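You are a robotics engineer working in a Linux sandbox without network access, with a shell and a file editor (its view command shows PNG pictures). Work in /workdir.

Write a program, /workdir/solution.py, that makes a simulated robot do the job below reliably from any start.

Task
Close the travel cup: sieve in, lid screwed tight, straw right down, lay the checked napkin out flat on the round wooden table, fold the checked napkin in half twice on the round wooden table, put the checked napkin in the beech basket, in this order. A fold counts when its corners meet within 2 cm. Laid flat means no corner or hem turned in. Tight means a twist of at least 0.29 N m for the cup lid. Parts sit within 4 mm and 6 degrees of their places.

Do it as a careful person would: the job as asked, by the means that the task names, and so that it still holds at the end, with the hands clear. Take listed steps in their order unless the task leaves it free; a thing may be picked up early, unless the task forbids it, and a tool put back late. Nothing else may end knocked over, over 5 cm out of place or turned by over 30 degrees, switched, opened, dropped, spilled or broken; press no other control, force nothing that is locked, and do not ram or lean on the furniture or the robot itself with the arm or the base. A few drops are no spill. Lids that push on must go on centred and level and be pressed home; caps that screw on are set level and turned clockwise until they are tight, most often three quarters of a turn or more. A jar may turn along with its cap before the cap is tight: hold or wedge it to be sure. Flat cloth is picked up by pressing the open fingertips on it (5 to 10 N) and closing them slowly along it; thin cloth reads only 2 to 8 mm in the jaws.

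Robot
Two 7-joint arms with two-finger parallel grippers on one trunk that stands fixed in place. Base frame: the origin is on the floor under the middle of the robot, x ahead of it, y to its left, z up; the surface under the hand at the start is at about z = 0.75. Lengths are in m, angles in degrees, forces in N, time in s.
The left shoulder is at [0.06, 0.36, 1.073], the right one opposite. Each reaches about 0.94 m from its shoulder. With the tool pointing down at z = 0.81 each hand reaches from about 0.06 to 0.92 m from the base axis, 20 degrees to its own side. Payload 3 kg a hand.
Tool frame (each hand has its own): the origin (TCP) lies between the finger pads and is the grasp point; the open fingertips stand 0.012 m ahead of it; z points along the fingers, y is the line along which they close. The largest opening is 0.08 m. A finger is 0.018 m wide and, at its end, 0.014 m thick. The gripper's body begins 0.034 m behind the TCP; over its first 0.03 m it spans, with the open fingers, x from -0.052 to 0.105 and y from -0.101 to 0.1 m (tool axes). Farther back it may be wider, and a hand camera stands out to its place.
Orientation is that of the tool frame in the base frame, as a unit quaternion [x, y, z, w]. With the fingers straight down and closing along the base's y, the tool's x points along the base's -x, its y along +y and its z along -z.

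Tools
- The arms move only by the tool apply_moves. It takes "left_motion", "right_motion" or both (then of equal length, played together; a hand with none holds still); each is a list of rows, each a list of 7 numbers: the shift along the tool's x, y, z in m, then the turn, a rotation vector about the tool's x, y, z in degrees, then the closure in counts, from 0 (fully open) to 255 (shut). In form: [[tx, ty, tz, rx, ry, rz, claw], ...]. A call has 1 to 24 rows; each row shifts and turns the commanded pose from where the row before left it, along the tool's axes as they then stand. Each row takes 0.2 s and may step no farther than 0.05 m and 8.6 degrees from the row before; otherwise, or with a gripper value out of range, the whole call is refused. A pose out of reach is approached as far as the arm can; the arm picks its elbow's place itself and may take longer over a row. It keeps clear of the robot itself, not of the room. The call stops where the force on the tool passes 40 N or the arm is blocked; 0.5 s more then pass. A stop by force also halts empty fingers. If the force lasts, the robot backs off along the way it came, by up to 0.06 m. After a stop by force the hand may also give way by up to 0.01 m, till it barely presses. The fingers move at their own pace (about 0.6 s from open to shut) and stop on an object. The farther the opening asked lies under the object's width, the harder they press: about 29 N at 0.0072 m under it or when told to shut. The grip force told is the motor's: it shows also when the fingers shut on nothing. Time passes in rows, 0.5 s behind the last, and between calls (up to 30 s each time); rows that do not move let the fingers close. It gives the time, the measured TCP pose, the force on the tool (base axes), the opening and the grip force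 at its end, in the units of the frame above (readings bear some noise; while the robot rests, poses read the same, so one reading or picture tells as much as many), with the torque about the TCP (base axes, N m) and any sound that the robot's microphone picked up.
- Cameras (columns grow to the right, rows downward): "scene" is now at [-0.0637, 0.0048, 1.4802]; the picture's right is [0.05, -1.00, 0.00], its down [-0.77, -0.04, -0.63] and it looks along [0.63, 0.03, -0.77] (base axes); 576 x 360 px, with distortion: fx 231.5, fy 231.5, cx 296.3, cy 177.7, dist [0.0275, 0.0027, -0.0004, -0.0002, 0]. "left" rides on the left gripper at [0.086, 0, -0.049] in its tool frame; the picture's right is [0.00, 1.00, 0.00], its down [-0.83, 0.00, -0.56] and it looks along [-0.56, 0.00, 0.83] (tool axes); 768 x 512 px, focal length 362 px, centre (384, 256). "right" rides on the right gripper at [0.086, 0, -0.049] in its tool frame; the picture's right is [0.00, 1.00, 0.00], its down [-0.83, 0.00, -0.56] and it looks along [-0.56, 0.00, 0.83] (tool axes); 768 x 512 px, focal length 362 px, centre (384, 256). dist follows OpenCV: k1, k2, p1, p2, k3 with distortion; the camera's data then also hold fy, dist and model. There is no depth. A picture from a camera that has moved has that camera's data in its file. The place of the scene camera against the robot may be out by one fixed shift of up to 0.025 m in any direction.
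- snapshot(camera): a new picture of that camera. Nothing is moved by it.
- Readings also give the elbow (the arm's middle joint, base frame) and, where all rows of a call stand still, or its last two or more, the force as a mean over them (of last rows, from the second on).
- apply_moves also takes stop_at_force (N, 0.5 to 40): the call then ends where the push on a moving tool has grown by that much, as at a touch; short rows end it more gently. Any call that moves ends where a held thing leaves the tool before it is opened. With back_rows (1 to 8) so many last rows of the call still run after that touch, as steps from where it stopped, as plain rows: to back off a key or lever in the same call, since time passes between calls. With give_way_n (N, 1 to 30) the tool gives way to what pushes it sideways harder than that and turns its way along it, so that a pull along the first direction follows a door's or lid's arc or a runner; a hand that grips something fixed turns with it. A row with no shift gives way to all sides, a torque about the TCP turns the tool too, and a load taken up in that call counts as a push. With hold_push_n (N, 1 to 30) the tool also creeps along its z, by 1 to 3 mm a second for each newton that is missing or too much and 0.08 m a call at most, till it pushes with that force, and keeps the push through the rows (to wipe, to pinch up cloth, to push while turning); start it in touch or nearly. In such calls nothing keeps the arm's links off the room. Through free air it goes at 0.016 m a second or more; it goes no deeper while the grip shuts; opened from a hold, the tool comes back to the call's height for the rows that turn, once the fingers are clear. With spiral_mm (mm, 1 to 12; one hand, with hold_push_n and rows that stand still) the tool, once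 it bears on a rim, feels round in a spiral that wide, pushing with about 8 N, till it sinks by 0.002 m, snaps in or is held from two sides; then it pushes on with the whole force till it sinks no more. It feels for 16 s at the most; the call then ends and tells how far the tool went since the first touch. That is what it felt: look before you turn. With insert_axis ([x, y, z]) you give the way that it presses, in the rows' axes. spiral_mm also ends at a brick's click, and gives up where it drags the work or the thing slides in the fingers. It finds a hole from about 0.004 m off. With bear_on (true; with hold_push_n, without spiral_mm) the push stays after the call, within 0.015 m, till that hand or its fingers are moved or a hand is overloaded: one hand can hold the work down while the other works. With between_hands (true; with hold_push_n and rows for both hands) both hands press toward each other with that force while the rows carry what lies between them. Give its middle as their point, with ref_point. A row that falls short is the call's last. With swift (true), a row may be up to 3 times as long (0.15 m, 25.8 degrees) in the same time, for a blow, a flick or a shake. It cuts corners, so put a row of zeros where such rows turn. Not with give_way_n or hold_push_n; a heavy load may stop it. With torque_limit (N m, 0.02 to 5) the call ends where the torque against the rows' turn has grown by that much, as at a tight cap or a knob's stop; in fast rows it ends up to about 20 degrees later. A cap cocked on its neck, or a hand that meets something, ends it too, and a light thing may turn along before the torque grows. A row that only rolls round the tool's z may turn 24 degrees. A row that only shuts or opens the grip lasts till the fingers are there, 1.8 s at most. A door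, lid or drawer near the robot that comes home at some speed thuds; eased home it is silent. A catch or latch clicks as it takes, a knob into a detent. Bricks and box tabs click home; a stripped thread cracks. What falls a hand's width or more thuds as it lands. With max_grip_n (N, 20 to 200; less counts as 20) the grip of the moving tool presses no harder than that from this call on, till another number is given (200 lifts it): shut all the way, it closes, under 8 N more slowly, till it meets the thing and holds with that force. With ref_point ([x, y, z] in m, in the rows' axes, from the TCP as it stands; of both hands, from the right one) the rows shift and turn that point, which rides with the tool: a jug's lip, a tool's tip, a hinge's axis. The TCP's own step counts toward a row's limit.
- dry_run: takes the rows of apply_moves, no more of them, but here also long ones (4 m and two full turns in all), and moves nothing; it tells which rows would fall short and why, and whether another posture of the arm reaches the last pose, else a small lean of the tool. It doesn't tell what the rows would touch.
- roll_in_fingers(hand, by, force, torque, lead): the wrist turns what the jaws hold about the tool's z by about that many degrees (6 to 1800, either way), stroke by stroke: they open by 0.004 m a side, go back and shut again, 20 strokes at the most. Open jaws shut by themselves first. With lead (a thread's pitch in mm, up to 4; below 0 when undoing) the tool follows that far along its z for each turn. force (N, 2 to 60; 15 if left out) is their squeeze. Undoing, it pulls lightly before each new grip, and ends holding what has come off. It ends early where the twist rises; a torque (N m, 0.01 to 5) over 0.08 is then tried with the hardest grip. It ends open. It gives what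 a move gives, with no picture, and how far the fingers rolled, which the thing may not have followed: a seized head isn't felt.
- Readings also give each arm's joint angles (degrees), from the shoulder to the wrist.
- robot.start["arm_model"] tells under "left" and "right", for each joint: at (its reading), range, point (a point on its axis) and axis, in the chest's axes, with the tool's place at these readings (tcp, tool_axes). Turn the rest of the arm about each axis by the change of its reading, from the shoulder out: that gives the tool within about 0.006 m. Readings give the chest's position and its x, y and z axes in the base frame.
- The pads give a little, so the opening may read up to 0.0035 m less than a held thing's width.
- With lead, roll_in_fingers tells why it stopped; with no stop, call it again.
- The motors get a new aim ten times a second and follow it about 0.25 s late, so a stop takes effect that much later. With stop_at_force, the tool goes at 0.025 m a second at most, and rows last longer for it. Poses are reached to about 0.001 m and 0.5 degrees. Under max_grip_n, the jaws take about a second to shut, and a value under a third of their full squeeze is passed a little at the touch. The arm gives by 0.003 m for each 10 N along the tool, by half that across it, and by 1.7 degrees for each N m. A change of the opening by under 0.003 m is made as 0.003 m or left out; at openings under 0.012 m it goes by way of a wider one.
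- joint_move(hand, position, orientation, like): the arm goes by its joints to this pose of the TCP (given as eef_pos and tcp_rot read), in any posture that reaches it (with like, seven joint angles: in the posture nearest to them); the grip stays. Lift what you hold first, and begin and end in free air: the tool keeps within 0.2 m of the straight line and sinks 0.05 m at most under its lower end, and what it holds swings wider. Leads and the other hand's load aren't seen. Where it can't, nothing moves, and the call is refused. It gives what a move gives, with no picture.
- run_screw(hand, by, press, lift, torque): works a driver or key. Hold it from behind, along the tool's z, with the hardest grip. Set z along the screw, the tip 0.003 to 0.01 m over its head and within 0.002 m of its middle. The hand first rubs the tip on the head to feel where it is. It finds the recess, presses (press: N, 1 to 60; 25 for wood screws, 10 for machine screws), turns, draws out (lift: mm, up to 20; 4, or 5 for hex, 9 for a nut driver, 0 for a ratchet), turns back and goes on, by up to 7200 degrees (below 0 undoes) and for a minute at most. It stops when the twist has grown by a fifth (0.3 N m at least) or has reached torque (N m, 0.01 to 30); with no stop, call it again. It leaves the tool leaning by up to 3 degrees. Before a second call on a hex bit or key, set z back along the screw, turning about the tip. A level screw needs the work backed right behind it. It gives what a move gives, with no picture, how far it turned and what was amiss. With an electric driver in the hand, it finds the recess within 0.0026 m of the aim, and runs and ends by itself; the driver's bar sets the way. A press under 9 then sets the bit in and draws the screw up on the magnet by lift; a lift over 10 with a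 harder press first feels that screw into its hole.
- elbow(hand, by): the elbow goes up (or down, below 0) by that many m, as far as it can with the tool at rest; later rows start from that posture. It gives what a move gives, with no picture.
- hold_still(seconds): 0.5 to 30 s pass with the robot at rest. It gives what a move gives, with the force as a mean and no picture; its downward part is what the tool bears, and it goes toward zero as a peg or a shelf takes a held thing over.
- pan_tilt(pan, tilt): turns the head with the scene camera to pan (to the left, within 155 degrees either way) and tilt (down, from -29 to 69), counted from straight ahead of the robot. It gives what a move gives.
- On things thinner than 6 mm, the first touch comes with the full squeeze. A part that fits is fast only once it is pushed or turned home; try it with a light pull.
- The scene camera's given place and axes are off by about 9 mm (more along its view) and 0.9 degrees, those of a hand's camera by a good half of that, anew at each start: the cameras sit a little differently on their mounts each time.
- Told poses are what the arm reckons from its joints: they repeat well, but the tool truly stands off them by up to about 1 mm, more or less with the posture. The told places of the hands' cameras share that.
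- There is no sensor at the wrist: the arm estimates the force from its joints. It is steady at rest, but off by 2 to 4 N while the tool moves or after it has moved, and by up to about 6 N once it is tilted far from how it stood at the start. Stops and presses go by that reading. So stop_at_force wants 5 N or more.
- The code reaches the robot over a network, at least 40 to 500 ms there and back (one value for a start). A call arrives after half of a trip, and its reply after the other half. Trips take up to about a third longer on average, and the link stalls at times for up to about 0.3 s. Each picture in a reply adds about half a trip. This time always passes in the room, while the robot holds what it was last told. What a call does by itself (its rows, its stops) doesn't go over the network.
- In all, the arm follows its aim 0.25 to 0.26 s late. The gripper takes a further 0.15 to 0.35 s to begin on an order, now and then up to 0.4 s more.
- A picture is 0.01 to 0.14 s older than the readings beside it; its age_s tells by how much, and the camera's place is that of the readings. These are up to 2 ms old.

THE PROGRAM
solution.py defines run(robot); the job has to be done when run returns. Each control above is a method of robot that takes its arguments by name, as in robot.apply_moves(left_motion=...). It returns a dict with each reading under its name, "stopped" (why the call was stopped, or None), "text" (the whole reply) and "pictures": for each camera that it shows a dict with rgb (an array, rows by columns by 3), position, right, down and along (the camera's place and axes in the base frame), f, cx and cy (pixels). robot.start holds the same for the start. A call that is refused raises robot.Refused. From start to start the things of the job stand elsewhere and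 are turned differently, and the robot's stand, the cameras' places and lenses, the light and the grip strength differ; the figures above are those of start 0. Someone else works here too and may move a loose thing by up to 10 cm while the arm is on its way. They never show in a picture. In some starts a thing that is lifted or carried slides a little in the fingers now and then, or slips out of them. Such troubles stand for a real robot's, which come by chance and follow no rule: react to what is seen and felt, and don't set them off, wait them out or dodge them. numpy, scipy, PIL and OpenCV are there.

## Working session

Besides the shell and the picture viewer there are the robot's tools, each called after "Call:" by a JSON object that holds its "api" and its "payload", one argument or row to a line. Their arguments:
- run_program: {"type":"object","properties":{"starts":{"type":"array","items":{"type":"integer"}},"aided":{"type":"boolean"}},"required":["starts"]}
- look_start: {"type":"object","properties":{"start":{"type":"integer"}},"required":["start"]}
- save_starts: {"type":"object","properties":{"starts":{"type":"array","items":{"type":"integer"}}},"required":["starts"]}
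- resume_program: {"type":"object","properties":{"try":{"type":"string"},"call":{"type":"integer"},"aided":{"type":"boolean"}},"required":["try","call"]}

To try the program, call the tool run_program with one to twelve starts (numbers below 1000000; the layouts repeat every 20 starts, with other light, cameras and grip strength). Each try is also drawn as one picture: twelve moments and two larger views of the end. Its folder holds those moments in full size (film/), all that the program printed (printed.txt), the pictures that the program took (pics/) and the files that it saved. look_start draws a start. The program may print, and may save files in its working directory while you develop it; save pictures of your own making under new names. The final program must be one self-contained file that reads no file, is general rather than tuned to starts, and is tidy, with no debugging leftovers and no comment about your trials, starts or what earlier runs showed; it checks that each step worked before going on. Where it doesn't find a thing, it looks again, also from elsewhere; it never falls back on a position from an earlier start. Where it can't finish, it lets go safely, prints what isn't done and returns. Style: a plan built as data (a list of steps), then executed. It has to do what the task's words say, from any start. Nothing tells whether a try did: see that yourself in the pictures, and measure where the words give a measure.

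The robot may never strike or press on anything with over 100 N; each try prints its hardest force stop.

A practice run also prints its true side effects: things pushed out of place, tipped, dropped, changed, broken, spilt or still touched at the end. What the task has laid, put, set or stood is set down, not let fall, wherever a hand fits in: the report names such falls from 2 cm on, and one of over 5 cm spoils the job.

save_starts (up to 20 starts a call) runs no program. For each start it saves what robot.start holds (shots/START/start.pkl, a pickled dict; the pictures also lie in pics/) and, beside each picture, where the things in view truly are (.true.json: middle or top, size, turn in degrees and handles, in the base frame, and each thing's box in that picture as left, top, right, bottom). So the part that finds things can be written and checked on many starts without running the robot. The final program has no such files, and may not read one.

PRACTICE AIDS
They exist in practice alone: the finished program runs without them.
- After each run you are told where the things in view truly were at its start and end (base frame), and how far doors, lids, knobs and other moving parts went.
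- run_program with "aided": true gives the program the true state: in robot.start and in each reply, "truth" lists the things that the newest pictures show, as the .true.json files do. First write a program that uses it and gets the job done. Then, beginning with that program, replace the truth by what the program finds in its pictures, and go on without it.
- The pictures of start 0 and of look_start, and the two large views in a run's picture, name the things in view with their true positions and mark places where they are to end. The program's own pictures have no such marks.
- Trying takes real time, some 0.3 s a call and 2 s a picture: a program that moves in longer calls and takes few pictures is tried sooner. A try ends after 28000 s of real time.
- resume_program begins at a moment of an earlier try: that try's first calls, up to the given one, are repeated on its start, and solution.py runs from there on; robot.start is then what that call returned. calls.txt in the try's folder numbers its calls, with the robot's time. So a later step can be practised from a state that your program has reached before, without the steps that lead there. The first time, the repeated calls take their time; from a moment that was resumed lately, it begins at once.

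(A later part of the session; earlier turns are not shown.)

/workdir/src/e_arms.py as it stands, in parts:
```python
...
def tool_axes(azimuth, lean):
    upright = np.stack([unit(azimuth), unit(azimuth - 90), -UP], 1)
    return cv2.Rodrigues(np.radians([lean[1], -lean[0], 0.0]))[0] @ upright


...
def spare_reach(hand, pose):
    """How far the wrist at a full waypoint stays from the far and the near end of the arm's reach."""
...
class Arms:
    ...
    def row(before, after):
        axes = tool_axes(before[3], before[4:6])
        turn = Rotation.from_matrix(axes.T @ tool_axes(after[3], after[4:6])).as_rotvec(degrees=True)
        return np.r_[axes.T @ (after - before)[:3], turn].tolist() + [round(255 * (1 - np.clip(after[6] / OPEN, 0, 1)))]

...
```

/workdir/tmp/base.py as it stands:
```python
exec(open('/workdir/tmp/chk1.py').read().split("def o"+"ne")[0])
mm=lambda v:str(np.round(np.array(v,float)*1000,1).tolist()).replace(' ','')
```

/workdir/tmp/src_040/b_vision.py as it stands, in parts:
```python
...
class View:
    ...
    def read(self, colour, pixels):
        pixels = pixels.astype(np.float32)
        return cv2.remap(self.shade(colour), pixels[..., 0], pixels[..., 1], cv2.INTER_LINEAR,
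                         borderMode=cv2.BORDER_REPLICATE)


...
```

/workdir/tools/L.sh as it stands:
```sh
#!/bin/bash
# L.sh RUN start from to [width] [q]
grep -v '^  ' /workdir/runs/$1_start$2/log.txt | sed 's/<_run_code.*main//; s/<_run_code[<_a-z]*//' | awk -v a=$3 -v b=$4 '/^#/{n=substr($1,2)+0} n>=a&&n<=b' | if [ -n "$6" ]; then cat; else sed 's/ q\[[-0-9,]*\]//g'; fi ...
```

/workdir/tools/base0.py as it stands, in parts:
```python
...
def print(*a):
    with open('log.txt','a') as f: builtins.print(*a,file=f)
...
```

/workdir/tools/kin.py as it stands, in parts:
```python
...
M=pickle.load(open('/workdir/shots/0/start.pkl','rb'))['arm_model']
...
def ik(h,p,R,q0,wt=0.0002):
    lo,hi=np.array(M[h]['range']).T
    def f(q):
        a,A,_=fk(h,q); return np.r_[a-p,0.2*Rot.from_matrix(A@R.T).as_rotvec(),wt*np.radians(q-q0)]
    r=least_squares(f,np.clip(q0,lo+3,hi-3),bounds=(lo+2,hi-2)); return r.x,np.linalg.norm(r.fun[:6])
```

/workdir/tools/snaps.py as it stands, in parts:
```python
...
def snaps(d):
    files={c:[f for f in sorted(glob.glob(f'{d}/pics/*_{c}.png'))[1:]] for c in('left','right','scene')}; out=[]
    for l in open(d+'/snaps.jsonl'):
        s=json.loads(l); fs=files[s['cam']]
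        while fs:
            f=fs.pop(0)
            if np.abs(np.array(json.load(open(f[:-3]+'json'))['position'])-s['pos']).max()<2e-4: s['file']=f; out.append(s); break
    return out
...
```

View /workdir/runs/041_start110/film.png

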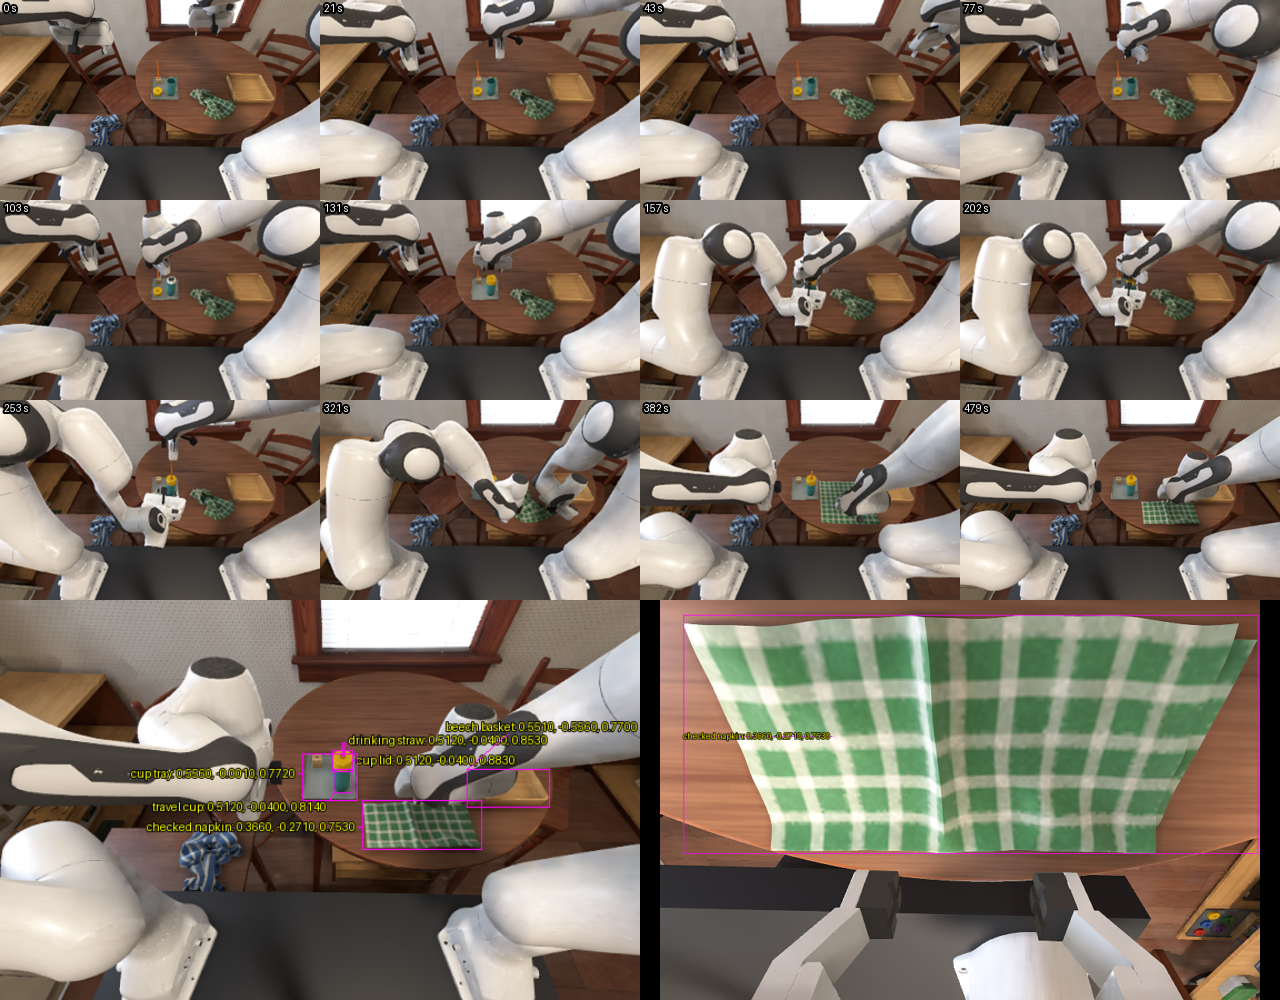

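```bash
cd /workdir; for r in 036 037 038 039 040; do [ -d runs/${r}_start10 ] && { echo == $r; grep 'slide<glide' runs/${r}_start10/log.txt | cut -c1-170; }; done; echo; echo all stops; grep -h "passed its limit" runs/039_*/log.txt runs/04[01]_*/log.txt | sed 's/stopped in row.*//' | awk '{print $3, $4, $(NF)}' | cut -c1-150 | sort | head -70; cat tools/kin.py
```

```text
== 036
== 037
#89 t189 land<slide<glide r[472,-371,767] F[-1,1,2] T0.15 w0.0801 g0 q[25,15,-1,165,34,0,-192] 
#90 t190 land<slide<glide r[472,-372,765] F[0,1,1] T0.05 w0.0801 g0 q[24,16,0,164,34,0,-192] stopped in row 4 (right hand): the force on the tool passed its limit at 40 N
#91 t192 land<slide<glide r[472,-372,764] F[1,-2,6] T0.03 w0.0801 g0 q[24,16,1,164,34,0,-192] 
#92 t197 slide<glide<turn_strip r[583,-365,764] F[-6,0,9] T0.18 w0.0801 g0 q[45,26,-24,145,42,15,-119] 
#93 t199 slide<glide<turn_strip r[597,-364,764] F[-4,0,9] T0.05 w0.0801 g0 q[46,28,-26,142,43,17,-110] 
#94 t200 slide<glide<turn_strip r[596,-364,820] F[0,0,-2] T-0.06 w0.0801 g0 q[56,18,-38,146,29,23,-99] 
== 038
#86 t188 land<slide<glide r[463,-375,766] F[0,0,1] T0.14 w0.0798 g0 q[24,15,1,166,38,0,-193] 
#87 t189 land<slide<glide r[463,-375,764] F[-2,1,11] T-0.04 w0.0798 g0 q[23,16,3,165,38,-1,-194] 
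#88 t194 slide<glide<turn_strip r[564,-412,764] F[-4,-1,8] T0.15 w0.0798 g0 q[39,24,-23,149,46,13,-127] 
#89 t196 slide<glide<turn_strip r[576,-417,764] F[-4,0,8] T0.07 w0.0798 g0 q[40,25,-25,147,46,15,-118] 
#90 t197 slide<glide<turn_strip r[576,-417,820] F[0,1,0] T0.04 w0.0798 g0 q[52,14,-40,151,29,20,-105] 
== 039
#224 t411 land<slide<glide r[456,-375,766] F[-2,0,2] T0.11 w0.0798 g0 q[29,15,0,165,52,0,-200] 
#225 t412 land<slide<glide r[456,-375,764] F[-1,1,5] T-0.04 w0.0798 g0 q[28,16,1,164,53,0,-201] 
#226 t418 slide<glide<turn_strip r[600,-407,764] F[-4,0,8] T0.03 w0.0798 g0 q[45,28,-30,142,48,19,-127] 
#227 t419 slide<glide<turn_strip r[618,-411,764] F[-1,2,8] T0.15 w0.0798 g0 q[45,30,-31,139,48,21,-119] 
#228 t420 slide<glide<turn_strip r[617,-412,820] F[0,1,0] T0.02 w0.0798 g0 q[54,21,-42,143,35,25,-109] 
== 040

all stops
land<draw_top<even_out r[466,-540,764] q[-18,15,2,167,-1,-2,2]
land<draw_top<even_out r[466,-541,764] q[-18,15,3,168,-1,-2,2]
land<draw_top<even_out r[466,-541,765] q[-18,15,3,168,-1,-2,2]
land<draw_top<even_out r[467,-541,764] q[-18,15,3,167,-1,-2,2]
land<draw_top<even_out r[467,-541,764] q[-19,15,3,167,-1,-2,2]
land<slide<draw_out r[364,-262,765] q[17,15,-2,167,-14,-1,15]
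land<slide<draw_out r[365,-262,764] q[17,15,-3,166,-14,-2,16]
land<slide<draw_out r[463,-360,764] q[15,15,-2,166,-18,-2,17]
land<slide<draw_out r[464,-360,764] q[15,15,-2,166,-18,-1,17]
land<slide<draw_out r[464,-360,765] q[15,15,-2,166,-18,-1,17]
land<slide<draw_out r[464,-360,765] q[15,15,-2,166,-18,-1,17]
land<slide<draw_within_reach r[424,-369,764] q[-1,17,0,160,2,3,-2]
land<slide<draw_within_reach r[425,-369,764] q[-1,18,0,159,2,3,-2]
land<slide<draw_within_reach r[425,-370,764] q[-1,18,0,159,2,3,-3]
land<slide<glide r[368,-270,764] q[15,15,-1,167,-7,-2,-160]
land<slide<glide r[368,-270,764] q[15,15,-1,167,-8,-2,-159]
land<slide<glide r[368,-270,764] q[15,15,-1,167,-8,-2,-159]
land<slide<glide r[368,-270,765] q[15,15,-1,167,-7,-1,-160]
land<slide<glide r[368,-270,765] q[15,15,-1,167,-7,-1,-160]
land<take_up<pinch_midline l[492,-220,772] q[-34,24,9,142,-13,15,-102]
land<take_up<pinch_midline l[534,-207,800] q[-144,-39,128,131,55,37,-148]
land<take_up<pinch_midline l[541,-209,787] q[-147,-39,132,131,55,35,-147]
land<take_up<pinch_midline l[543,-211,789] q[-68,42,51,126,-58,37,-62]
land<take_up<pinch_midline l[544,-210,800] q[-66,40,50,126,-53,38,-65]
land<take_up<pinch_midline l[549,-205,788] q[-46,26,23,132,-26,23,-91]
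move was stopped:
move was stopped:
not set stopped:
not set stopped:
slide<draw_out<flatten r[463,-356,764] q[16,15,-2,166,-18,-2,18]
slide<draw_within_reach<fold_once r[423,-369,764] q[-1,17,0,160,2,3,-2]
take_up<tk<scoop l[389,-282,763] q[-113,77,70,157,-104,70,-48]
take_up<tk<scoop l[477,-349,763] q[-58,23,36,157,-77,13,-39]
take_up<tk<scoop l[480,-351,763] q[-57,24,36,157,-78,13,-37]
take_up<tk<scoop l[481,-352,763] q[-57,24,36,156,-79,13,-37]
take_up<tk<scoop l[484,-353,763] q[-56,24,35,156,-79,13,-36]
take_up<tk<scoop r[404,-521,763] q[-17,19,-2,157,26,3,-134]
take_up<tk<scoop r[404,-524,763] q[-17,19,-3,156,23,3,-130]
take_up<tk<scoop r[407,-522,763] q[-17,19,-2,156,26,3,-134]
take_up<tk<scoop r[408,-523,763] q[-18,19,-2,156,23,3,-132]
travel<pick<seat r[671,-66,896] q[21,32,6,101,-5,43,9]
travel<pick<seat r[671,-67,896] q[21,32,5,101,-5,43,9]
unroll<fold_twice<_run_code r[467,-213,770] q[-24,29,27,140,-61,15,-34]
unroll<fold_twice<_run_code r[503,-347,766] q[-38,28,30,143,-54,16,-50]
unroll<fold_twice<_run_code r[508,-360,769] q[-34,26,24,143,-52,13,-49]
unroll<fold_twice<_run_code r[512,-291,767] q[-30,29,30,140,-52,18,-41]
unroll<fold_twice<_run_code r[513,-292,770] q[-28,28,27,141,-56,14,-37]
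unroll<fold_twice<_run_code r[515,-264,770] q[-26,29,30,140,-58,17,-39]
unroll<fold_twice<_run_code r[520,-429,772] q[-37,28,25,142,-55,12,-51]
unroll<fold_twice<_run_code r[521,-361,772] q[-30,28,26,141,-62,13,-36]
unroll<fold_twice<_run_code r[522,-273,770] q[-24,29,26,140,-55,14,-42]
unroll<fold_twice<_run_code r[523,-325,769] q[-35,30,30,140,-55,16,-48]
unroll<fold_twice<_run_code r[523,-330,768] q[-37,30,32,140,-57,17,-48]
unroll<fold_twice<_run_code r[524,-337,768] q[-36,30,30,140,-53,17,-53]
unroll<fold_twice<_run_code r[525,-339,771] q[-33,28,26,141,-56,13,-48]
unroll<fold_twice<_run_code r[528,-245,770] q[-21,30,27,137,-59,16,-26]
unroll<fold_twice<_run_code r[528,-357,769] q[-39,30,30,139,-56,16,-51]
unroll<fold_twice<_run_code r[529,-432,772] q[-136,-32,144,139,66,19,-143]
unroll<fold_twice<_run_code r[531,-425,772] q[-44,29,27,139,-51,14,-63]
unroll<fold_twice<_run_code r[532,-343,770] q[-37,30,29,139,-59,14,-47]
unroll<fold_twice<_run_code r[542,-405,773] q[-36,28,23,138,-47,13,-59]
import pickle,numpy as np,sys
from scipy.spatial.transform import Rotation as Rot
from scipy.optimize import least_squares
sys.path.insert(0,'/workdir/tools')
from base1 import frame,u
M=pickle.load(open('/workdir/shots/0/start.pkl','rb'))['arm_model']
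def fk(h,q):
    m=M[h]; R=np.eye(3); t=np.zeros(3); pts=[]
    for a,p,ax,x in zip(m['at'],m['point'],m['axis'],q):
        pts.append(R@p+t)
        Q=Rot.from_rotvec(np.array(ax)*(x-a),degrees=True).as_matrix(); t=t+R@(p-Q@p); R=R@Q
    return R@m['tcp']+t+[0,0,1.073],R@np.array(m['tool_axes']).T,np.array(pts)+[0,0,1.073]
def ik(h,p,R,q0,wt=0.0002):
    lo,hi=np.array(M[h]['range']).T
    def f(q):
        a,A,_=fk(h,q); return np.r_[a-p,0.2*Rot.from_matrix(A@R.T).as_rotvec(),wt*np.radians(q-q0)]
    r=least_squares(f,np.clip(q0,lo+3,hi-3),bounds=(lo+2,hi-2)); return r.x,np.linalg.norm(r.fun[:6])
```

```bash
cd /workdir; tools/L.sh 041 110 128 196 175 q | grep -v PIC | grep 'r\[' | sed 's/ T[-0-9.]* w/ w/g; s/l\[.*\] r\[/r[/' | cut -c1-150; echo; tools/L.sh 039 10 228 250 300 q | grep 'r\[' | sed 's/ T[-0-9.]* w/ w/g; s/l\[.*\] r\[/r[/' | cut -c1-150
```

```text
#129 t279 travel<look<flatten r[506,-266,1090] F[-2,0,0] w0.0775 g0 q[4,-2,6,115,4,90,9] 
#131 t282 travel<land<slide r[364,-262,834] F[-2,0,0] w0.0122 g0 q[8,-4,11,170,3,14,2] 
#132 t284 land<slide<draw_out r[364,-261,766] F[-3,1,0] w0.0122 g0 q[15,14,-1,167,-14,-1,15] 
#133 t286 land<slide<draw_out r[364,-262,765] F[-1,2,1] w0.0122 g0 q[17,15,-2,167,-14,-1,15] stopped in row 4 (right hand): the force on the tool pass
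#134 t287 land<slide<draw_out r[365,-262,764] F[-2,-1,2] w0.0122 g0 q[17,15,-3,166,-14,-2,16] stopped in row 4 (right hand): the force on the tool pas
#135 t289 land<slide<draw_out r[364,-261,764] F[-2,2,1] w0.0122 g0 q[17,15,-2,167,-14,-2,15] 
#136 t293 slide<draw_out<flatten r[337,-155,764] F[0,-1,4] w0.0122 g0 q[36,16,-1,163,-7,1,29] 
#137 t294 slide<draw_out<flatten r[336,-154,820] F[-1,0,-1] w0.0122 g0 q[31,2,5,166,-2,12,25] 
#138 t297 travel<look<flatten r[504,-265,1092] F[-2,2,-1] w0.0797 g0 q[19,-2,-8,116,4,90,10] 
#140 t301 travel<flatten r[430,-467,999] F[-2,1,-1] w0.0797 g0 q[9,-9,-22,137,-9,75,-58] 
#146 t314 travel<flatten r[416,-406,972] F[-2,0,1] w0.0797 g0 q[12,-18,-12,152,-22,61,-37] 
#148 t319 travel<land<take_up r[372,-402,835] F[-2,0,-1] w0.0397 g0 q[29,-6,-42,172,-12,12,-133] 
#149 t321 land<take_up<scoop r[373,-403,766] F[0,1,-1] w0.0397 g0 q[19,17,-12,160,76,5,-199] 
#150 t323 land<take_up<scoop r[373,-402,763] F[3,1,9] w0.0392 g0 q[19,18,-11,160,76,4,-199] 
#151 t326 take_up<scoop<take_corner r[386,-392,763] F[-2,0,11] w0.0022 g21 q[21,18,-12,159,72,5,-194] 
#152 t327 take_up<scoop<take_corner r[386,-391,780] F[-1,2,0] w0.0022 g21 q[31,14,-23,163,53,7,-176] 
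#153 t332 drape<flatten r[385,-406,1122] F[-2,0,-1] w0.0022 g21 q[21,-47,-23,149,-17,75,-82] 
#154 t334 drape<flatten r[390,-419,1120] F[-1,4,-2] w0.0022 g21 q[20,-46,-25,148,-18,75,-83] stop
#155 t336 drape<flatten r[620,-416,1087] F[1,0,1] w0.0022 g21 q[29,2,-35,114,1,64,-97] 
#156 t338 drape<flatten r[619,-416,1086] F[0,1,1] w0.0022 g20 q[29,2,-35,114,1,63,-97] 
#157 t343 drape<flatten r[308,-417,783] F[0,1,0] w0.0022 g20 q[29,6,-37,171,17,17,-115] 
#158 t345 drape<flatten r[283,-417,808] F[-1,-1,0] w0.0599 g0 q[27,-6,-45,173,-10,30,-98] 
#159 t347 lift_off<drape<flatten r[253,-445,949] F[-1,0,-1] w0.0599 g0 q[9,-48,-36,172,-27,74,-89] 
#161 t354 travel<look<flatten r[505,-265,1092] F[-1,-1,0] w0.0788 g0 q[19,-2,-9,115,4,90,9] 
#163 t357 travel<land<slide r[581,-264,835] F[-1,0,0] w0.0788 g0 q[20,20,-9,132,7,28,6] 
#164 t359 land<slide<flatten r[582,-264,766] F[-1,1,0] w0.0788 g0 q[18,30,-6,129,10,20,4] 
#165 t361 land<slide<flatten r[583,-264,764] F[-3,1,8] w0.0788 g0 q[18,31,-6,129,10,20,4] 
#166 t362 slide<flatten r[602,-265,763] F[-2,1,9] w0.0788 g0 q[17,33,-6,125,9,22,1] 
#167 t364 slide<flatten r[601,-266,819] F[-2,1,0] w0.0788 g0 q[18,25,-8,127,7,28,3] 
#168 t367 travel<look<is_flat r[503,-265,1088] F[0,-1,1] w0.0788 g0 q[19,-2,-8,116,4,90,10] 
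#170 t370 travel<look<is_flat r[515,-265,1141] F[-2,1,0] w0.0788 g0 q[18,-2,-8,107,4,98,10] 
#172 t373 travel<land<slide r[338,-266,834] F[-1,2,0] w0.0788 g0 q[19,-7,0,173,-1,17,20] 
#173 t375 land<slide<draw_within_reach r[339,-266,765] F[0,1,0] w0.0788 g0 q[20,13,-1,170,2,0,18] 
#174 t377 land<slide<draw_within_reach r[339,-265,764] F[-1,4,2] w0.0783 g0 q[17,13,2,170,2,-1,17] 
#175 t380 slide<draw_within_reach<fold_once r[334,-265,764] F[-1,0,1] w0.0799 g0 q[17,13,2,171,2,-2,17] 
#176 t382 slide<draw_within_reach<fold_once r[333,-266,822] F[0,1,-2] w0.0799 g0 q[-12,-5,36,174,17,12,7] 
#177 t385 travel<look<draw_within_reach r[506,-266,1090] F[0,0,0] w0.0799 g0 q[-16,-2,26,115,5,90,8] 
#179 t397 travel<set_elbow<pinch_midline r[470,-460,1000] F[-1,0,0] w0.0799 g0 q[-19,-16,6,148,2,48,-106] 
#180 t402 swing<set_elbow<pinch_midline r[470,-460,1000] F[0,2,0] w0.0799 g0 q[-109,75,108,141,-66,89,-55] 
#181 t404 travel<land<take_up r[452,-417,834] F[0,1,1] w0.0489 g0 q[-104,76,83,149,-88,75,-45] 
#183 t409 land<take_up<pinch_midline r[452,-417,767] F[0,1,0] w0.0489 g0 q[-100,78,72,146,-98,70,-
#184 t411 land<take_up<pinch_midline r[453,-417,764] F[-1,0,7] w0.0489 g0 q[-99,78,72,146,-98,70,-43]
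#185 t414 take_up<pinch_midline<fold_once r[453,-416,764] F[0,1,15] w0.0022 g26 q[-99,78,72,146,-
#186 t416 take_up<pinch_midline<fold_once r[453,-417,776] F[0,0,0] w0.0022 g25 q[-100,77,74,147,-9
#187 t419 fold_once r[500,-416,948] F[0,2,0] w0.0022 g25 q[-99,73,99,140,-72,83,-51] 
#188 t421 fold_once r[500,-416,948] F[0,2,0] w0.0022 g25 q[-99,73,99,140,-72,82,-51] 
#189 t427 fold_once r[308,-423,773] F[-2,-1,2] w0.0022 g25 q[-66,12,40,169,-45,19,-73] 
#190 t430 fold_once r[278,-425,800] F[-2,1,0] w0.0302 g0 q[-66,-3,53,173,-2,28,-105] 
#191 t432 lift_off<fold_once r[251,-453,940] F[-1,0,-1] w0.0302 g0 q[-48,-44,32,173,15,68,-129] 
#193 t437 travel<set_elbow<look r[471,-460,1000] F[-1,2,1] w0.0799 g0 q[-56,-21,42,147,18,51,-118] 
#194 t440 swing<set_elbow<look r[470,-460,1000] F[0,1,0] w0.0799 g0 q[-13,-16,-1,148,0,48,-104] 
#195 t444 travel<look<strip_hems r[414,-270,1021] F[-1,0,0] w0.0799 g0 q[-12,-15,23,139,10,79,5] 

#228 t420 slide<glide<turn_strip r[617,-412,820] F[0,1,0] w0.0798 g0 q[54,21,-42,143,35,25,-109] 
#229 t424 travel<look<fold_twice r[607,-366,1090] F[-2,0,1] w0.0798 g0 q[76,-4,-65,115,1,90,12] 
#231 t429 travel<set_elbow<take_end r[570,-559,1000] F[-1,1,2] w0.0798 g0 q[61,-49,-70,144,-50,68,-66] 
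#232 t435 swing<set_elbow<take_end r[570,-560,1001] F[-1,1,1] w0.0798 g0 q[-109,74,108,141,-66,89,-56] 
#233 t439 travel<land<take_up r[486,-482,835] F[0,0,1] w0.0798 g0 q[-109,17,91,166,-51,22,-60] 
#235 t444 land<take_up<tk r[487,-482,767] F[-1,-1,2] w0.0798 g0 q[-58,22,37,158,-76,13,-39] 
#236 t445 land<take_up<tk r[488,-482,764] F[-2,-1,5] w0.0798 g0 q[-58,23,36,157,-78,13,-38] 
#237 t446 take_up<tk<scoop r[491,-481,764] F[-2,1,2] w0.0645 g0 q[-58,23,36,157,-77,13,-39] stopped in row 3 (right hand): the force on the tool passe
#238 t448 take_up<tk<scoop r[494,-482,764] F[-1,-1,3] w0.0471 g1 q[-57,24,36,157,-78,13,-37] stopped in row 4 (right hand): the force on the tool pass
#239 t449 take_up<tk<scoop r[495,-482,764] F[-1,0,2] w0.0378 g0 q[-57,24,36,156,-79,13,-37] stopped in row 2 (right hand): the force on the tool passe
#240 t450 take_up<tk<scoop r[497,-482,764] F[-3,-1,5] w0.0252 g0 q[-56,24,35,156,-79,13,-36] stopped in row 3 (right hand): the force on the tool pass
#241 t451 take_up<tk<scoop r[497,-481,777] F[0,1,0] w0.0252 g0 q[-60,20,41,158,-66,14,-47] 
#242 t452 spread<take_up<tk r[497,-481,769] F[0,0,2] w0.0252 g1 q[-58,22,38,157,-71,14,-43] 
#243 t456 spread<take_up<tk r[486,-483,763] F[3,0,5] w0.078 g0 q[-56,23,34,158,-78,12,-38] 
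#244 t457 spread<take_up<tk r[486,-484,820] F[-1,0,1] w0.078 g0 q[-92,8,78,167,-34,13,-72] 
#245 t459 let_go r[487,-483,880] F[-1,-1,0] w0.0498 g0 q[-131,26,116,166,-45,34,-65] 
```

```bash
cd /workdir; cat > tmp/k9.py <<'E'
import sys; sys.path.insert(0,'/workdir/tools')
from kin import *
exec(open('/workdir/src/a_head.py').read()); exec(open('/workdir/src/e_arms.py').read())
print(M['right']['range'])
for p,az,q0 in(((.368,-.27,.764),360,[15,15,-1,167,-7,-1,-160]),((.368,-.27,.764),360,[-60,20,40,160,-70,13,-130]),((.368,-.27,.764),360,[-100,78,72,146,-98,70,-130]),((.387,-.382,.764),270,[-58,23,36,157,-78,13,-38])):
  for l in(-10,-5,0,5,10):
    q,e=ik('right',np.array(p),tool_axes(az,np.array([l,0,0.])),np.array(q0,float)); print(p,l,q.round(),round(e,4),round(spare_reach('right',dict(to=np.array(p),azimuth=az,lean=np.array([l,0,0.]))),3))
E
python3 tmp/k9.py
```

```text
[[-164.0, 164.0], [-99.0, 99.0], [-164.0, 164.0], [6.0, 174.0], [-164.0, 164.0], [-33.0, 179.0], [-209.0, 119.0]]
(0.368, -0.27, 0.764) -10 [   7.   14.    8.  161.    3.   14. -168.] 0.0 0.069
(0.368, -0.27, 0.764) -5 [   8.   14.    6.  164.   -2.    6. -163.] 0.0 0.053
(0.368, -0.27, 0.764) 0 [  15.   15.   -1.  167.   -6.   -2. -159.] 0.0 0.039
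(0.368, -0.27, 0.764) 5 [  24.   17.   -7.  169.   -2.  -10. -161.] 0.0 0.027
(0.368, -0.27, 0.764) 10 [  27.   19.   -7.  170.    4.  -19. -163.] 0.0 0.018
(0.368, -0.27, 0.764) -10 [ -50.   28.   50.  157.  -56.   26. -126.] 0.0 0.069
(0.368, -0.27, 0.764) -5 [ -47.   25.   46.  158.  -65.   20. -118.] 0.0 0.053
(0.368, -0.27, 0.764) 0 [ -45.   25.   42.  158.  -80.   17. -106.] 0.0 0.039
(0.368, -0.27, 0.764) 5 [-50.  27.  46. 157. -97.  19. -91.] 0.0 0.027
(0.368, -0.27, 0.764) 10 [ -58.   32.   53.  158. -110.   24.  -81.] 0.0 0.018
(0.368, -0.27, 0.764) -10 [ -84.   80.   72.  154.  -92.   77. -112.] 0.0 0.069
(0.368, -0.27, 0.764) -5 [ -86.   80.   71.  156.  -99.   75. -110.] 0.0 0.053
(0.368, -0.27, 0.764) 0 [ -88.   80.   70.  159. -105.   74. -108.] 0.0 0.039
(0.368, -0.27, 0.764) 5 [ -90.   81.   69.  161. -112.   73. -106.] 0.0 0.027
(0.368, -0.27, 0.764) 10 [ -92.   81.   67.  163. -120.   72. -105.] 0.0 0.018
(0.387, -0.382, 0.764) -10 [-66.  26.  49. 156. -56.  28. -54.] 0.0 0.076
(0.387, -0.382, 0.764) -5 [-63.  24.  44. 157. -63.  21. -48.] 0.0 0.06
(0.387, -0.382, 0.764) 0 [-58.  23.  37. 158. -75.  14. -39.] 0.0 0.046
(0.387, -0.382, 0.764) 5 [-58.  24.  35. 156. -94.  11. -22.] 0.0 0.033
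(0.387, -0.382, 0.764) 10 [ -68.   28.   43.  155. -112.   15.   -9.] 0.0 0.023
```

```bash
cd /workdir; cat tmp/chk1.py | head -30; echo ----; cat tmp/fl5.py; echo ----; cat tmp/fl6.py; time python3 tmp/fl5.py 2>&1 | tail -50
```

```text
import sys,re; exec(open('/workdir/tmp/phase.py').read().split("if __name__")[0])
from multiprocessing import Pool
def fingers(s,hand):
    corners=[list(itertools.product(*box.reshape(3,2))) for box in hand_boxes(s[hand+'_width'])]
    return (np.array(s[hand+'_eef_pos'])+np.array(corners)@Rotation.from_quat(s[hand+'_tcp_rot']).as_matrix().T)[-4:]
T=lambda s:np.array(next(x for x in s['truth'] if 'napkin' in x['name'])['own_corners'])
def nap(d,s,z,colour=pale):
    st=pickle.load(open(sorted(glob.glob(d+'/state_once*'))[0],'rb')); sc=Scene(None); sc.__dict__.update(st['scene'])
    v,J=view_of(s,sc.mounts); v.fingers=list(fingers(s,s['cam'])); return Napkin(v,T(s).mean(0),sc.bodies().values() if colour is pale else (),z,colour),st
R=lambda v:np.round(1000*np.array(v)).astype(int).tolist()
def one(d):
    try:
        S=snaps(d); out=d[-11:]
        s=[s for s in S if 'is_flat' in s['tag']][-1]; n,st=nap(d,s,.751); az=st['napkin']['azimuth']; q=n.quad(az); t=T(s)
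        x=next(x for x in s['truth'] if 'napkin' in x['name'])
        out+=f" flat {x['lies_open']} top{x['top_z']} gaps{R([length(n.outline-c).min() for c in q])} sides{R(length(q-np.roll(q,-1,0)))} true{R(length(t-np.roll(t,-1,0)))} z{R(t[:,2]-.751)}"
        s=[s for s in S if 'is_folded_once' in s['tag'] or 'strip_hems' in s['tag']][0]; n,st=nap(d,s,.752); q=n.quad(az); t=T(s)
        left=heading(q[0]-q[1]); H=n.hems(q[0],(left+90,left+180),(True,True))+n.hems(q[1],(left+90,left),(True,False))
        out+=f" | F1 {R((t[3]-t[0])[:2])}{R((t[2]-t[1])[:2])} len{R(length(q-np.roll(q,-1,0))[[3,1]])} h{R([h.short for h in H])}"
    except Exception as e: out+=' '+repr(e)[:40]
    return out.replace(', ',',')
if __name__=='__main__':
    with Pool(8) as p: print('\n'.join(p.map(one,sorted(sum([glob.glob(f'/workdir/runs/{r}_start*') for r in sys.argv[1:]],[])))))
----
exec(open('/workdir/tmp/base.py').read())
SH={**dict.fromkeys((0,2,3,6,8,14,16),(0,0)),1:(.05,.1),7:(.05,.1),4:(0,.05),11:(0,.05),5:(.05,-.05),**dict.fromkeys((9,12,13,17,18,19),(.05,.05)),10:(-.1,.1),15:(.1,0)}
def one(d):
    S=snaps(d); idx=[i for i,s in enumerate(S) if 'see_far_corners<lay_flap' in s['tag'] and s['cam']=='right']
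    if not idx: return
    nxt=next((s for s in S[idx[-1]:] if 'packet' in s['tag']),None)
    if nxt is None: return
    L=open(d+'/log.txt').read().split('\n'); O=np.r_[SH[int(L[0].split()[1])],0]
    rel=[l for l in L if re.match(r'#\d+ t\d+ lay_flap',l) and int(l.split()[0][1:])<nxt['call']]
    gx=int(re.search(r' r\[(\d+)',rel[-2])[1])/1000+O[0]-.019
    t1=T(nxt); true=t1[1:3,0]-gx-(t1[3][0]-T(S[idx[-1]])[3][0])
    out=[]
    for hand in ('right','left'):
        s=[s for s in S if 'see_far_corners<carry_over' in s['tag'] and s['cam']==hand][0]
        r=[x for x in S if 'see_far_corners<carry_over' in x['tag'] and x['cam']=='right'][0]
        az=heading(np.array(s['left_eef_pos'])-s['right_eef_pos'])-90; f=unit(az); grip=np.array(s[hand+'_eef_pos'])
        st=pickle.load(open(sorted(glob.glob(d+'/state_twice*'))[0],'rb')); sc=Scene(None); sc.__dict__.update(st['scene'])
        v,J=view_of(s,sc.mounts); v.fingers=list(fingers(s,hand))
        farg=T(r)[0] if hand=='right' else T(r)[0]+.165*unit(az+90)
        n=Napkin(v,farg,sc.bodies().values(),.753); tip=n.tip(farg,unit(az+45*SIDE[hand]))
        if tip is None: tip=farg
        P=v.points(v.pixels(n.outline),.765); side=(P-grip)@unit(az+90*SIDE[hand]); 
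        fold=((P-grip)@f)[(side>-.02)].min(); far=(tip-grip)@f
        s2=S[idx[0]-(hand=='left')]; v2,_=view_of(s2,sc.mounts); v2.fingers=list(fingers(s2,hand)); n2=Napkin(v2,farg,sc.bodies().values(),.753)
        inward=unit(az-90*SIDE[hand]); behind=at(s2[hand+'_eef_pos'],.754)-.04*f-.011*inward
        ph=-n2.seam(behind,-f,inward,not st['napkin']['white']['left'],1,-(.04+.064))-.04
        dr=[l for l in L if re.match(r'#\d+ t\d+ (take_end|fold_twice)',l) and int(l.split()[0][1:])<s['call']][-1]
        hx=np.array([int(x) for x in re.search(' '+hand[0]+r'\[([-\d]+),([-\d]+)',dr).groups()]+[0])/1000+O
        out+=[.33-(tip-hx)@f,hx[0]-O[0],.33-far+2*fold,ph]
    return d[-12:],true,out
if __name__=='__main__':
    with Pool(2) as p: A=[x for x in p.map(one,sorted(sum([glob.glob(f'/workdir/runs/{r}_start*') for r in sys.argv[1:]],[]))) if x]
    for a in sorted(A,key=lambda a:a[1][0]): print(a[0],'true',R(a[1]),'right taut,xdrag,geo,phase',R(a[2][:4]),'left',R(a[2][4:]))
----
exec(open('/workdir/tmp/base.py').read())
ims=[]
for d,lab in (('041_start116',82),('041_start105',82),('041_start107',47),('041_start101',70),('041_start109',81)):
    S=snaps('/workdir/runs/'+d); row=[]
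    for tag,cam in (('carry_over','right'),('lay_flap','right'),('carry_over','left')):
        s=[s for s in S if 'see_far_corners<'+tag in s['tag'] and s['cam']==cam][0]
        im=cv2.imread(s['file'])[230:470,240:560]; cv2.putText(im,f'{d} {lab}',(10,20),0,.6,(255,255,255),1); row.append(im)
    ims.append(np.vstack(row))
cv2.imwrite('/workdir/tmp/m.png',np.hstack(ims))
real	0m0.675s
user	0m0.730s
sys	0m0.098s
```

```bash
cd /workdir; time python3 tmp/fl5.py 039 040 041 2>&1 | tail -50 | sed 's/, /,/g'; python3 tmp/fl6.py
```

```text
/040_start15 true [46,52] right taut,xdrag,geo,phase [83,278,95,49] left [71,288,114,63]
041_start107 true [47,44] right taut,xdrag,geo,phase [45,377,73,54] left [31,372,60,51]
s/040_start2 true [50,47] right taut,xdrag,geo,phase [47,328,81,51] left [65,336,104,68]
s/039_start2 true [51,49] right taut,xdrag,geo,phase [48,325,75,52] left [54,322,82,64]
s/040_start5 true [52,44] right taut,xdrag,geo,phase [45,279,87,53] left [69,276,101,67]
s/039_start3 true [52,48] right taut,xdrag,geo,phase [47,319,78,52] left [57,326,94,65]
s/040_start1 true [53,33] right taut,xdrag,geo,phase [66,327,93,63] left [82,333,101,79]
s/039_start5 true [56,53] right taut,xdrag,geo,phase [49,277,78,55] left [66,284,98,67]
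s/039_start1 true [57,52] right taut,xdrag,geo,phase [47,335,80,53] left [51,327,100,53]
s/039_start9 true [64,62] right taut,xdrag,geo,phase [63,329,78,64] left [32,311,63,50]
/039_start15 true [66,66] right taut,xdrag,geo,phase [76,293,90,73] left [62,294,104,77]
s/039_start6 true [67,67] right taut,xdrag,geo,phase [64,336,100,66] left [51,334,90,64]
041_start100 true [67,65] right taut,xdrag,geo,phase [63,329,106,66] left [63,326,107,68]
s/039_start4 true [67,64] right taut,xdrag,geo,phase [65,342,91,65] left [49,326,91,54]
041_start111 true [68,65] right taut,xdrag,geo,phase [67,332,100,69] left [62,328,98,64]
s/040_start0 true [68,50] right taut,xdrag,geo,phase [58,362,88,51] left [65,342,79,68]
s/040_start4 true [69,64] right taut,xdrag,geo,phase [66,339,92,66] left [61,337,91,65]
041_start104 true [69,65] right taut,xdrag,geo,phase [65,327,105,67] left [47,323,88,64]
s/039_start8 true [69,55] right taut,xdrag,geo,phase [64,332,85,54] left [54,332,89,65]
041_start101 true [70,70] right taut,xdrag,geo,phase [63,388,106,68] left [51,383,96,67]
041_start115 true [71,66] right taut,xdrag,geo,phase [78,386,99,51] left [85,382,122,69]
/039_start14 true [71,61] right taut,xdrag,geo,phase [61,332,100,53] left [52,332,92,59]
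041_start112 true [71,70] right taut,xdrag,geo,phase [65,391,101,66] left [45,371,93,53]
041_start117 true [73,72] right taut,xdrag,geo,phase [62,378,90,68] left [33,353,81,51]
041_start109 true [81,74] right taut,xdrag,geo,phase [81,389,107,48] left [50,380,81,67]
041_start116 true [82,81] right taut,xdrag,geo,phase [49,314,97,78] left [51,325,89,66]
041_start105 true [83,80] right taut,xdrag,geo,phase [48,330,90,75] left [66,338,105,70]
s/040_start3 true [107,83] right taut,xdrag,geo,phase [70,332,104,64] left [45,330,90,68]
real	0m7.743s
user	0m13.606s
sys	0m1.158s
```

View /workdir/tmp/m.png

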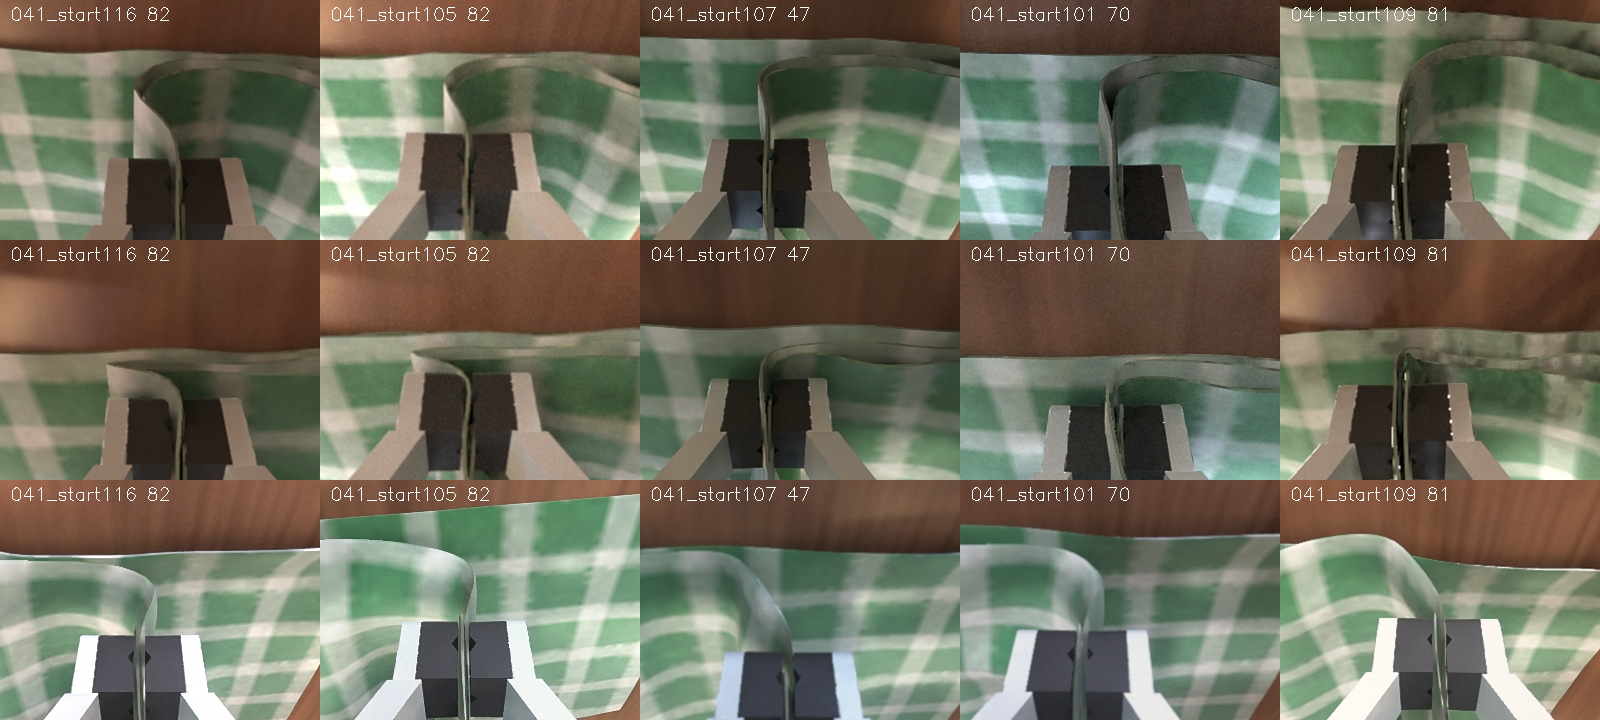

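```bash
cd /workdir; cat > tmp/fl7.py <<'E'
exec(open('/workdir/tmp/base.py').read())
ims=[]
for d in ('041_start116','041_start107','041_start109','040_start15'):
    S=snaps('/workdir/runs/'+d); row=[]
    for tag,cam in (('lay_flap','right'),('lay_flap','left')):
        s=[s for s in S if 'see_far_corners<'+tag in s['tag'] and s['cam']==cam][0]
        im=cv2.resize(cv2.imread(s['file']),None,fx=.75,fy=.75,interpolation=cv2.INTER_AREA)[:300]; cv2.putText(im,f'{d} {cam}',(10,20),0,.6,(255,255,255),1); row.append(im)
    ims.append(np.hstack(row))
cv2.imwrite('/workdir/tmp/m.png',np.vstack(ims))
E
python3 tmp/fl7.py
```

```text
(no output)
```

View /workdir/tmp/m.png

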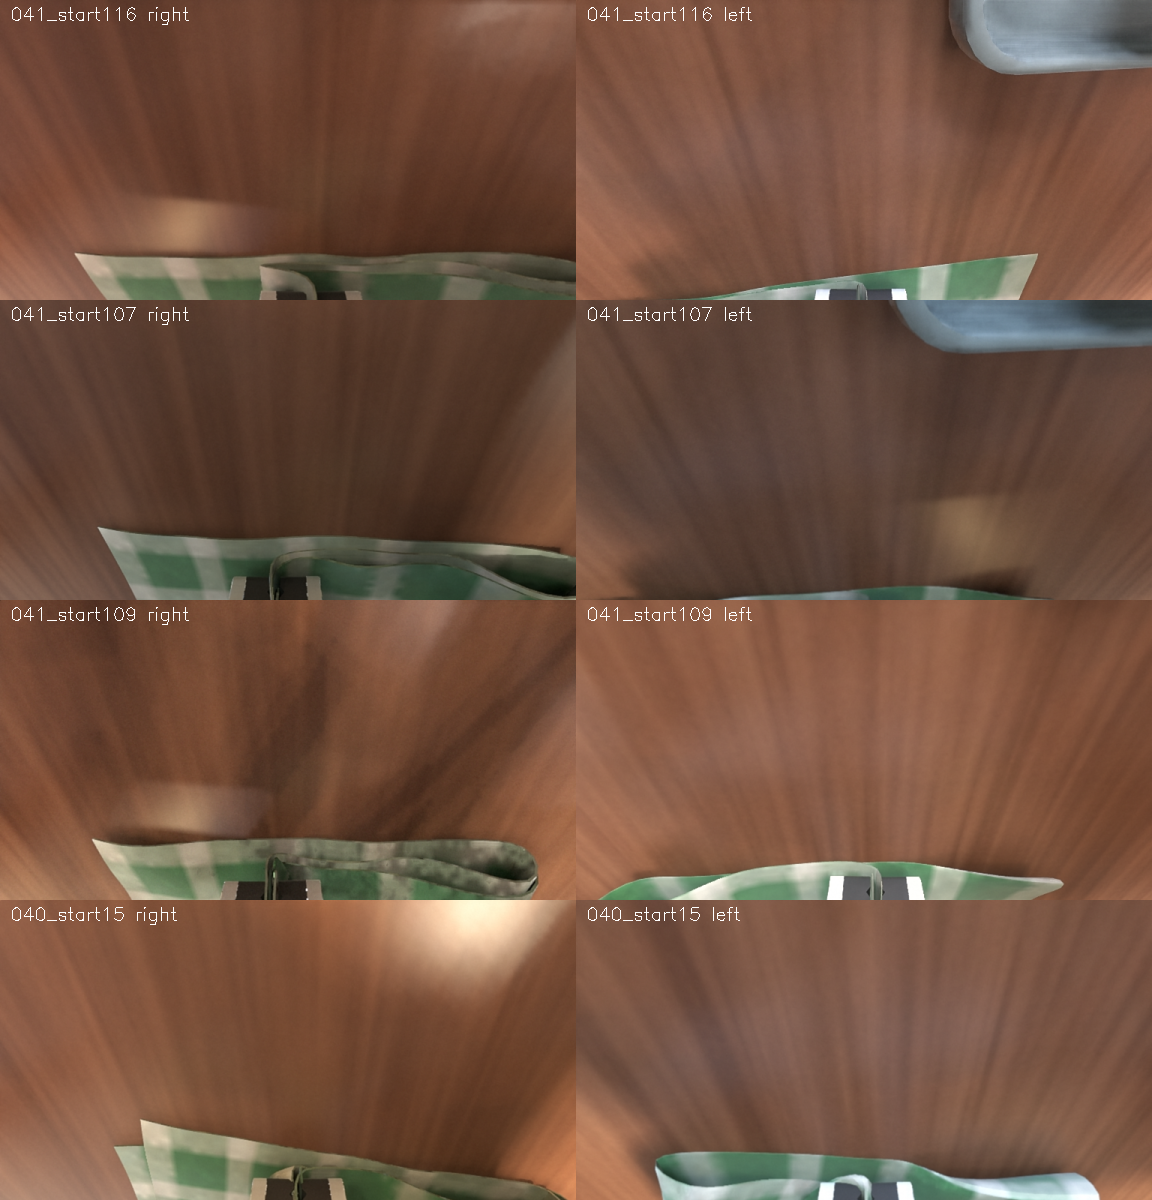

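```bash
cd /workdir; cat > tmp/fl7.py <<'E'
exec(open('/workdir/tmp/base.py').read())
ims=[]
for d in ('041_start116','041_start107','041_start101','041_start109','041_start115','040_start15'):
    S=snaps('/workdir/runs/'+d); row=[]
    for tag,cam in (('lay_flap','right'),('lay_flap','left')):
        s=[s for s in S if 'see_far_corners<'+tag in s['tag'] and s['cam']==cam][0]
        im=cv2.imread(s['file'])[290:]; cv2.putText(im,f'{d} {cam}',(10,20),0,.6,(255,255,255),1); row.append(im)
    ims.append(np.hstack(row))
cv2.imwrite('/workdir/tmp/m.png',np.vstack(ims))
E
python3 tmp/fl7.py
```

```text
(no output)
```

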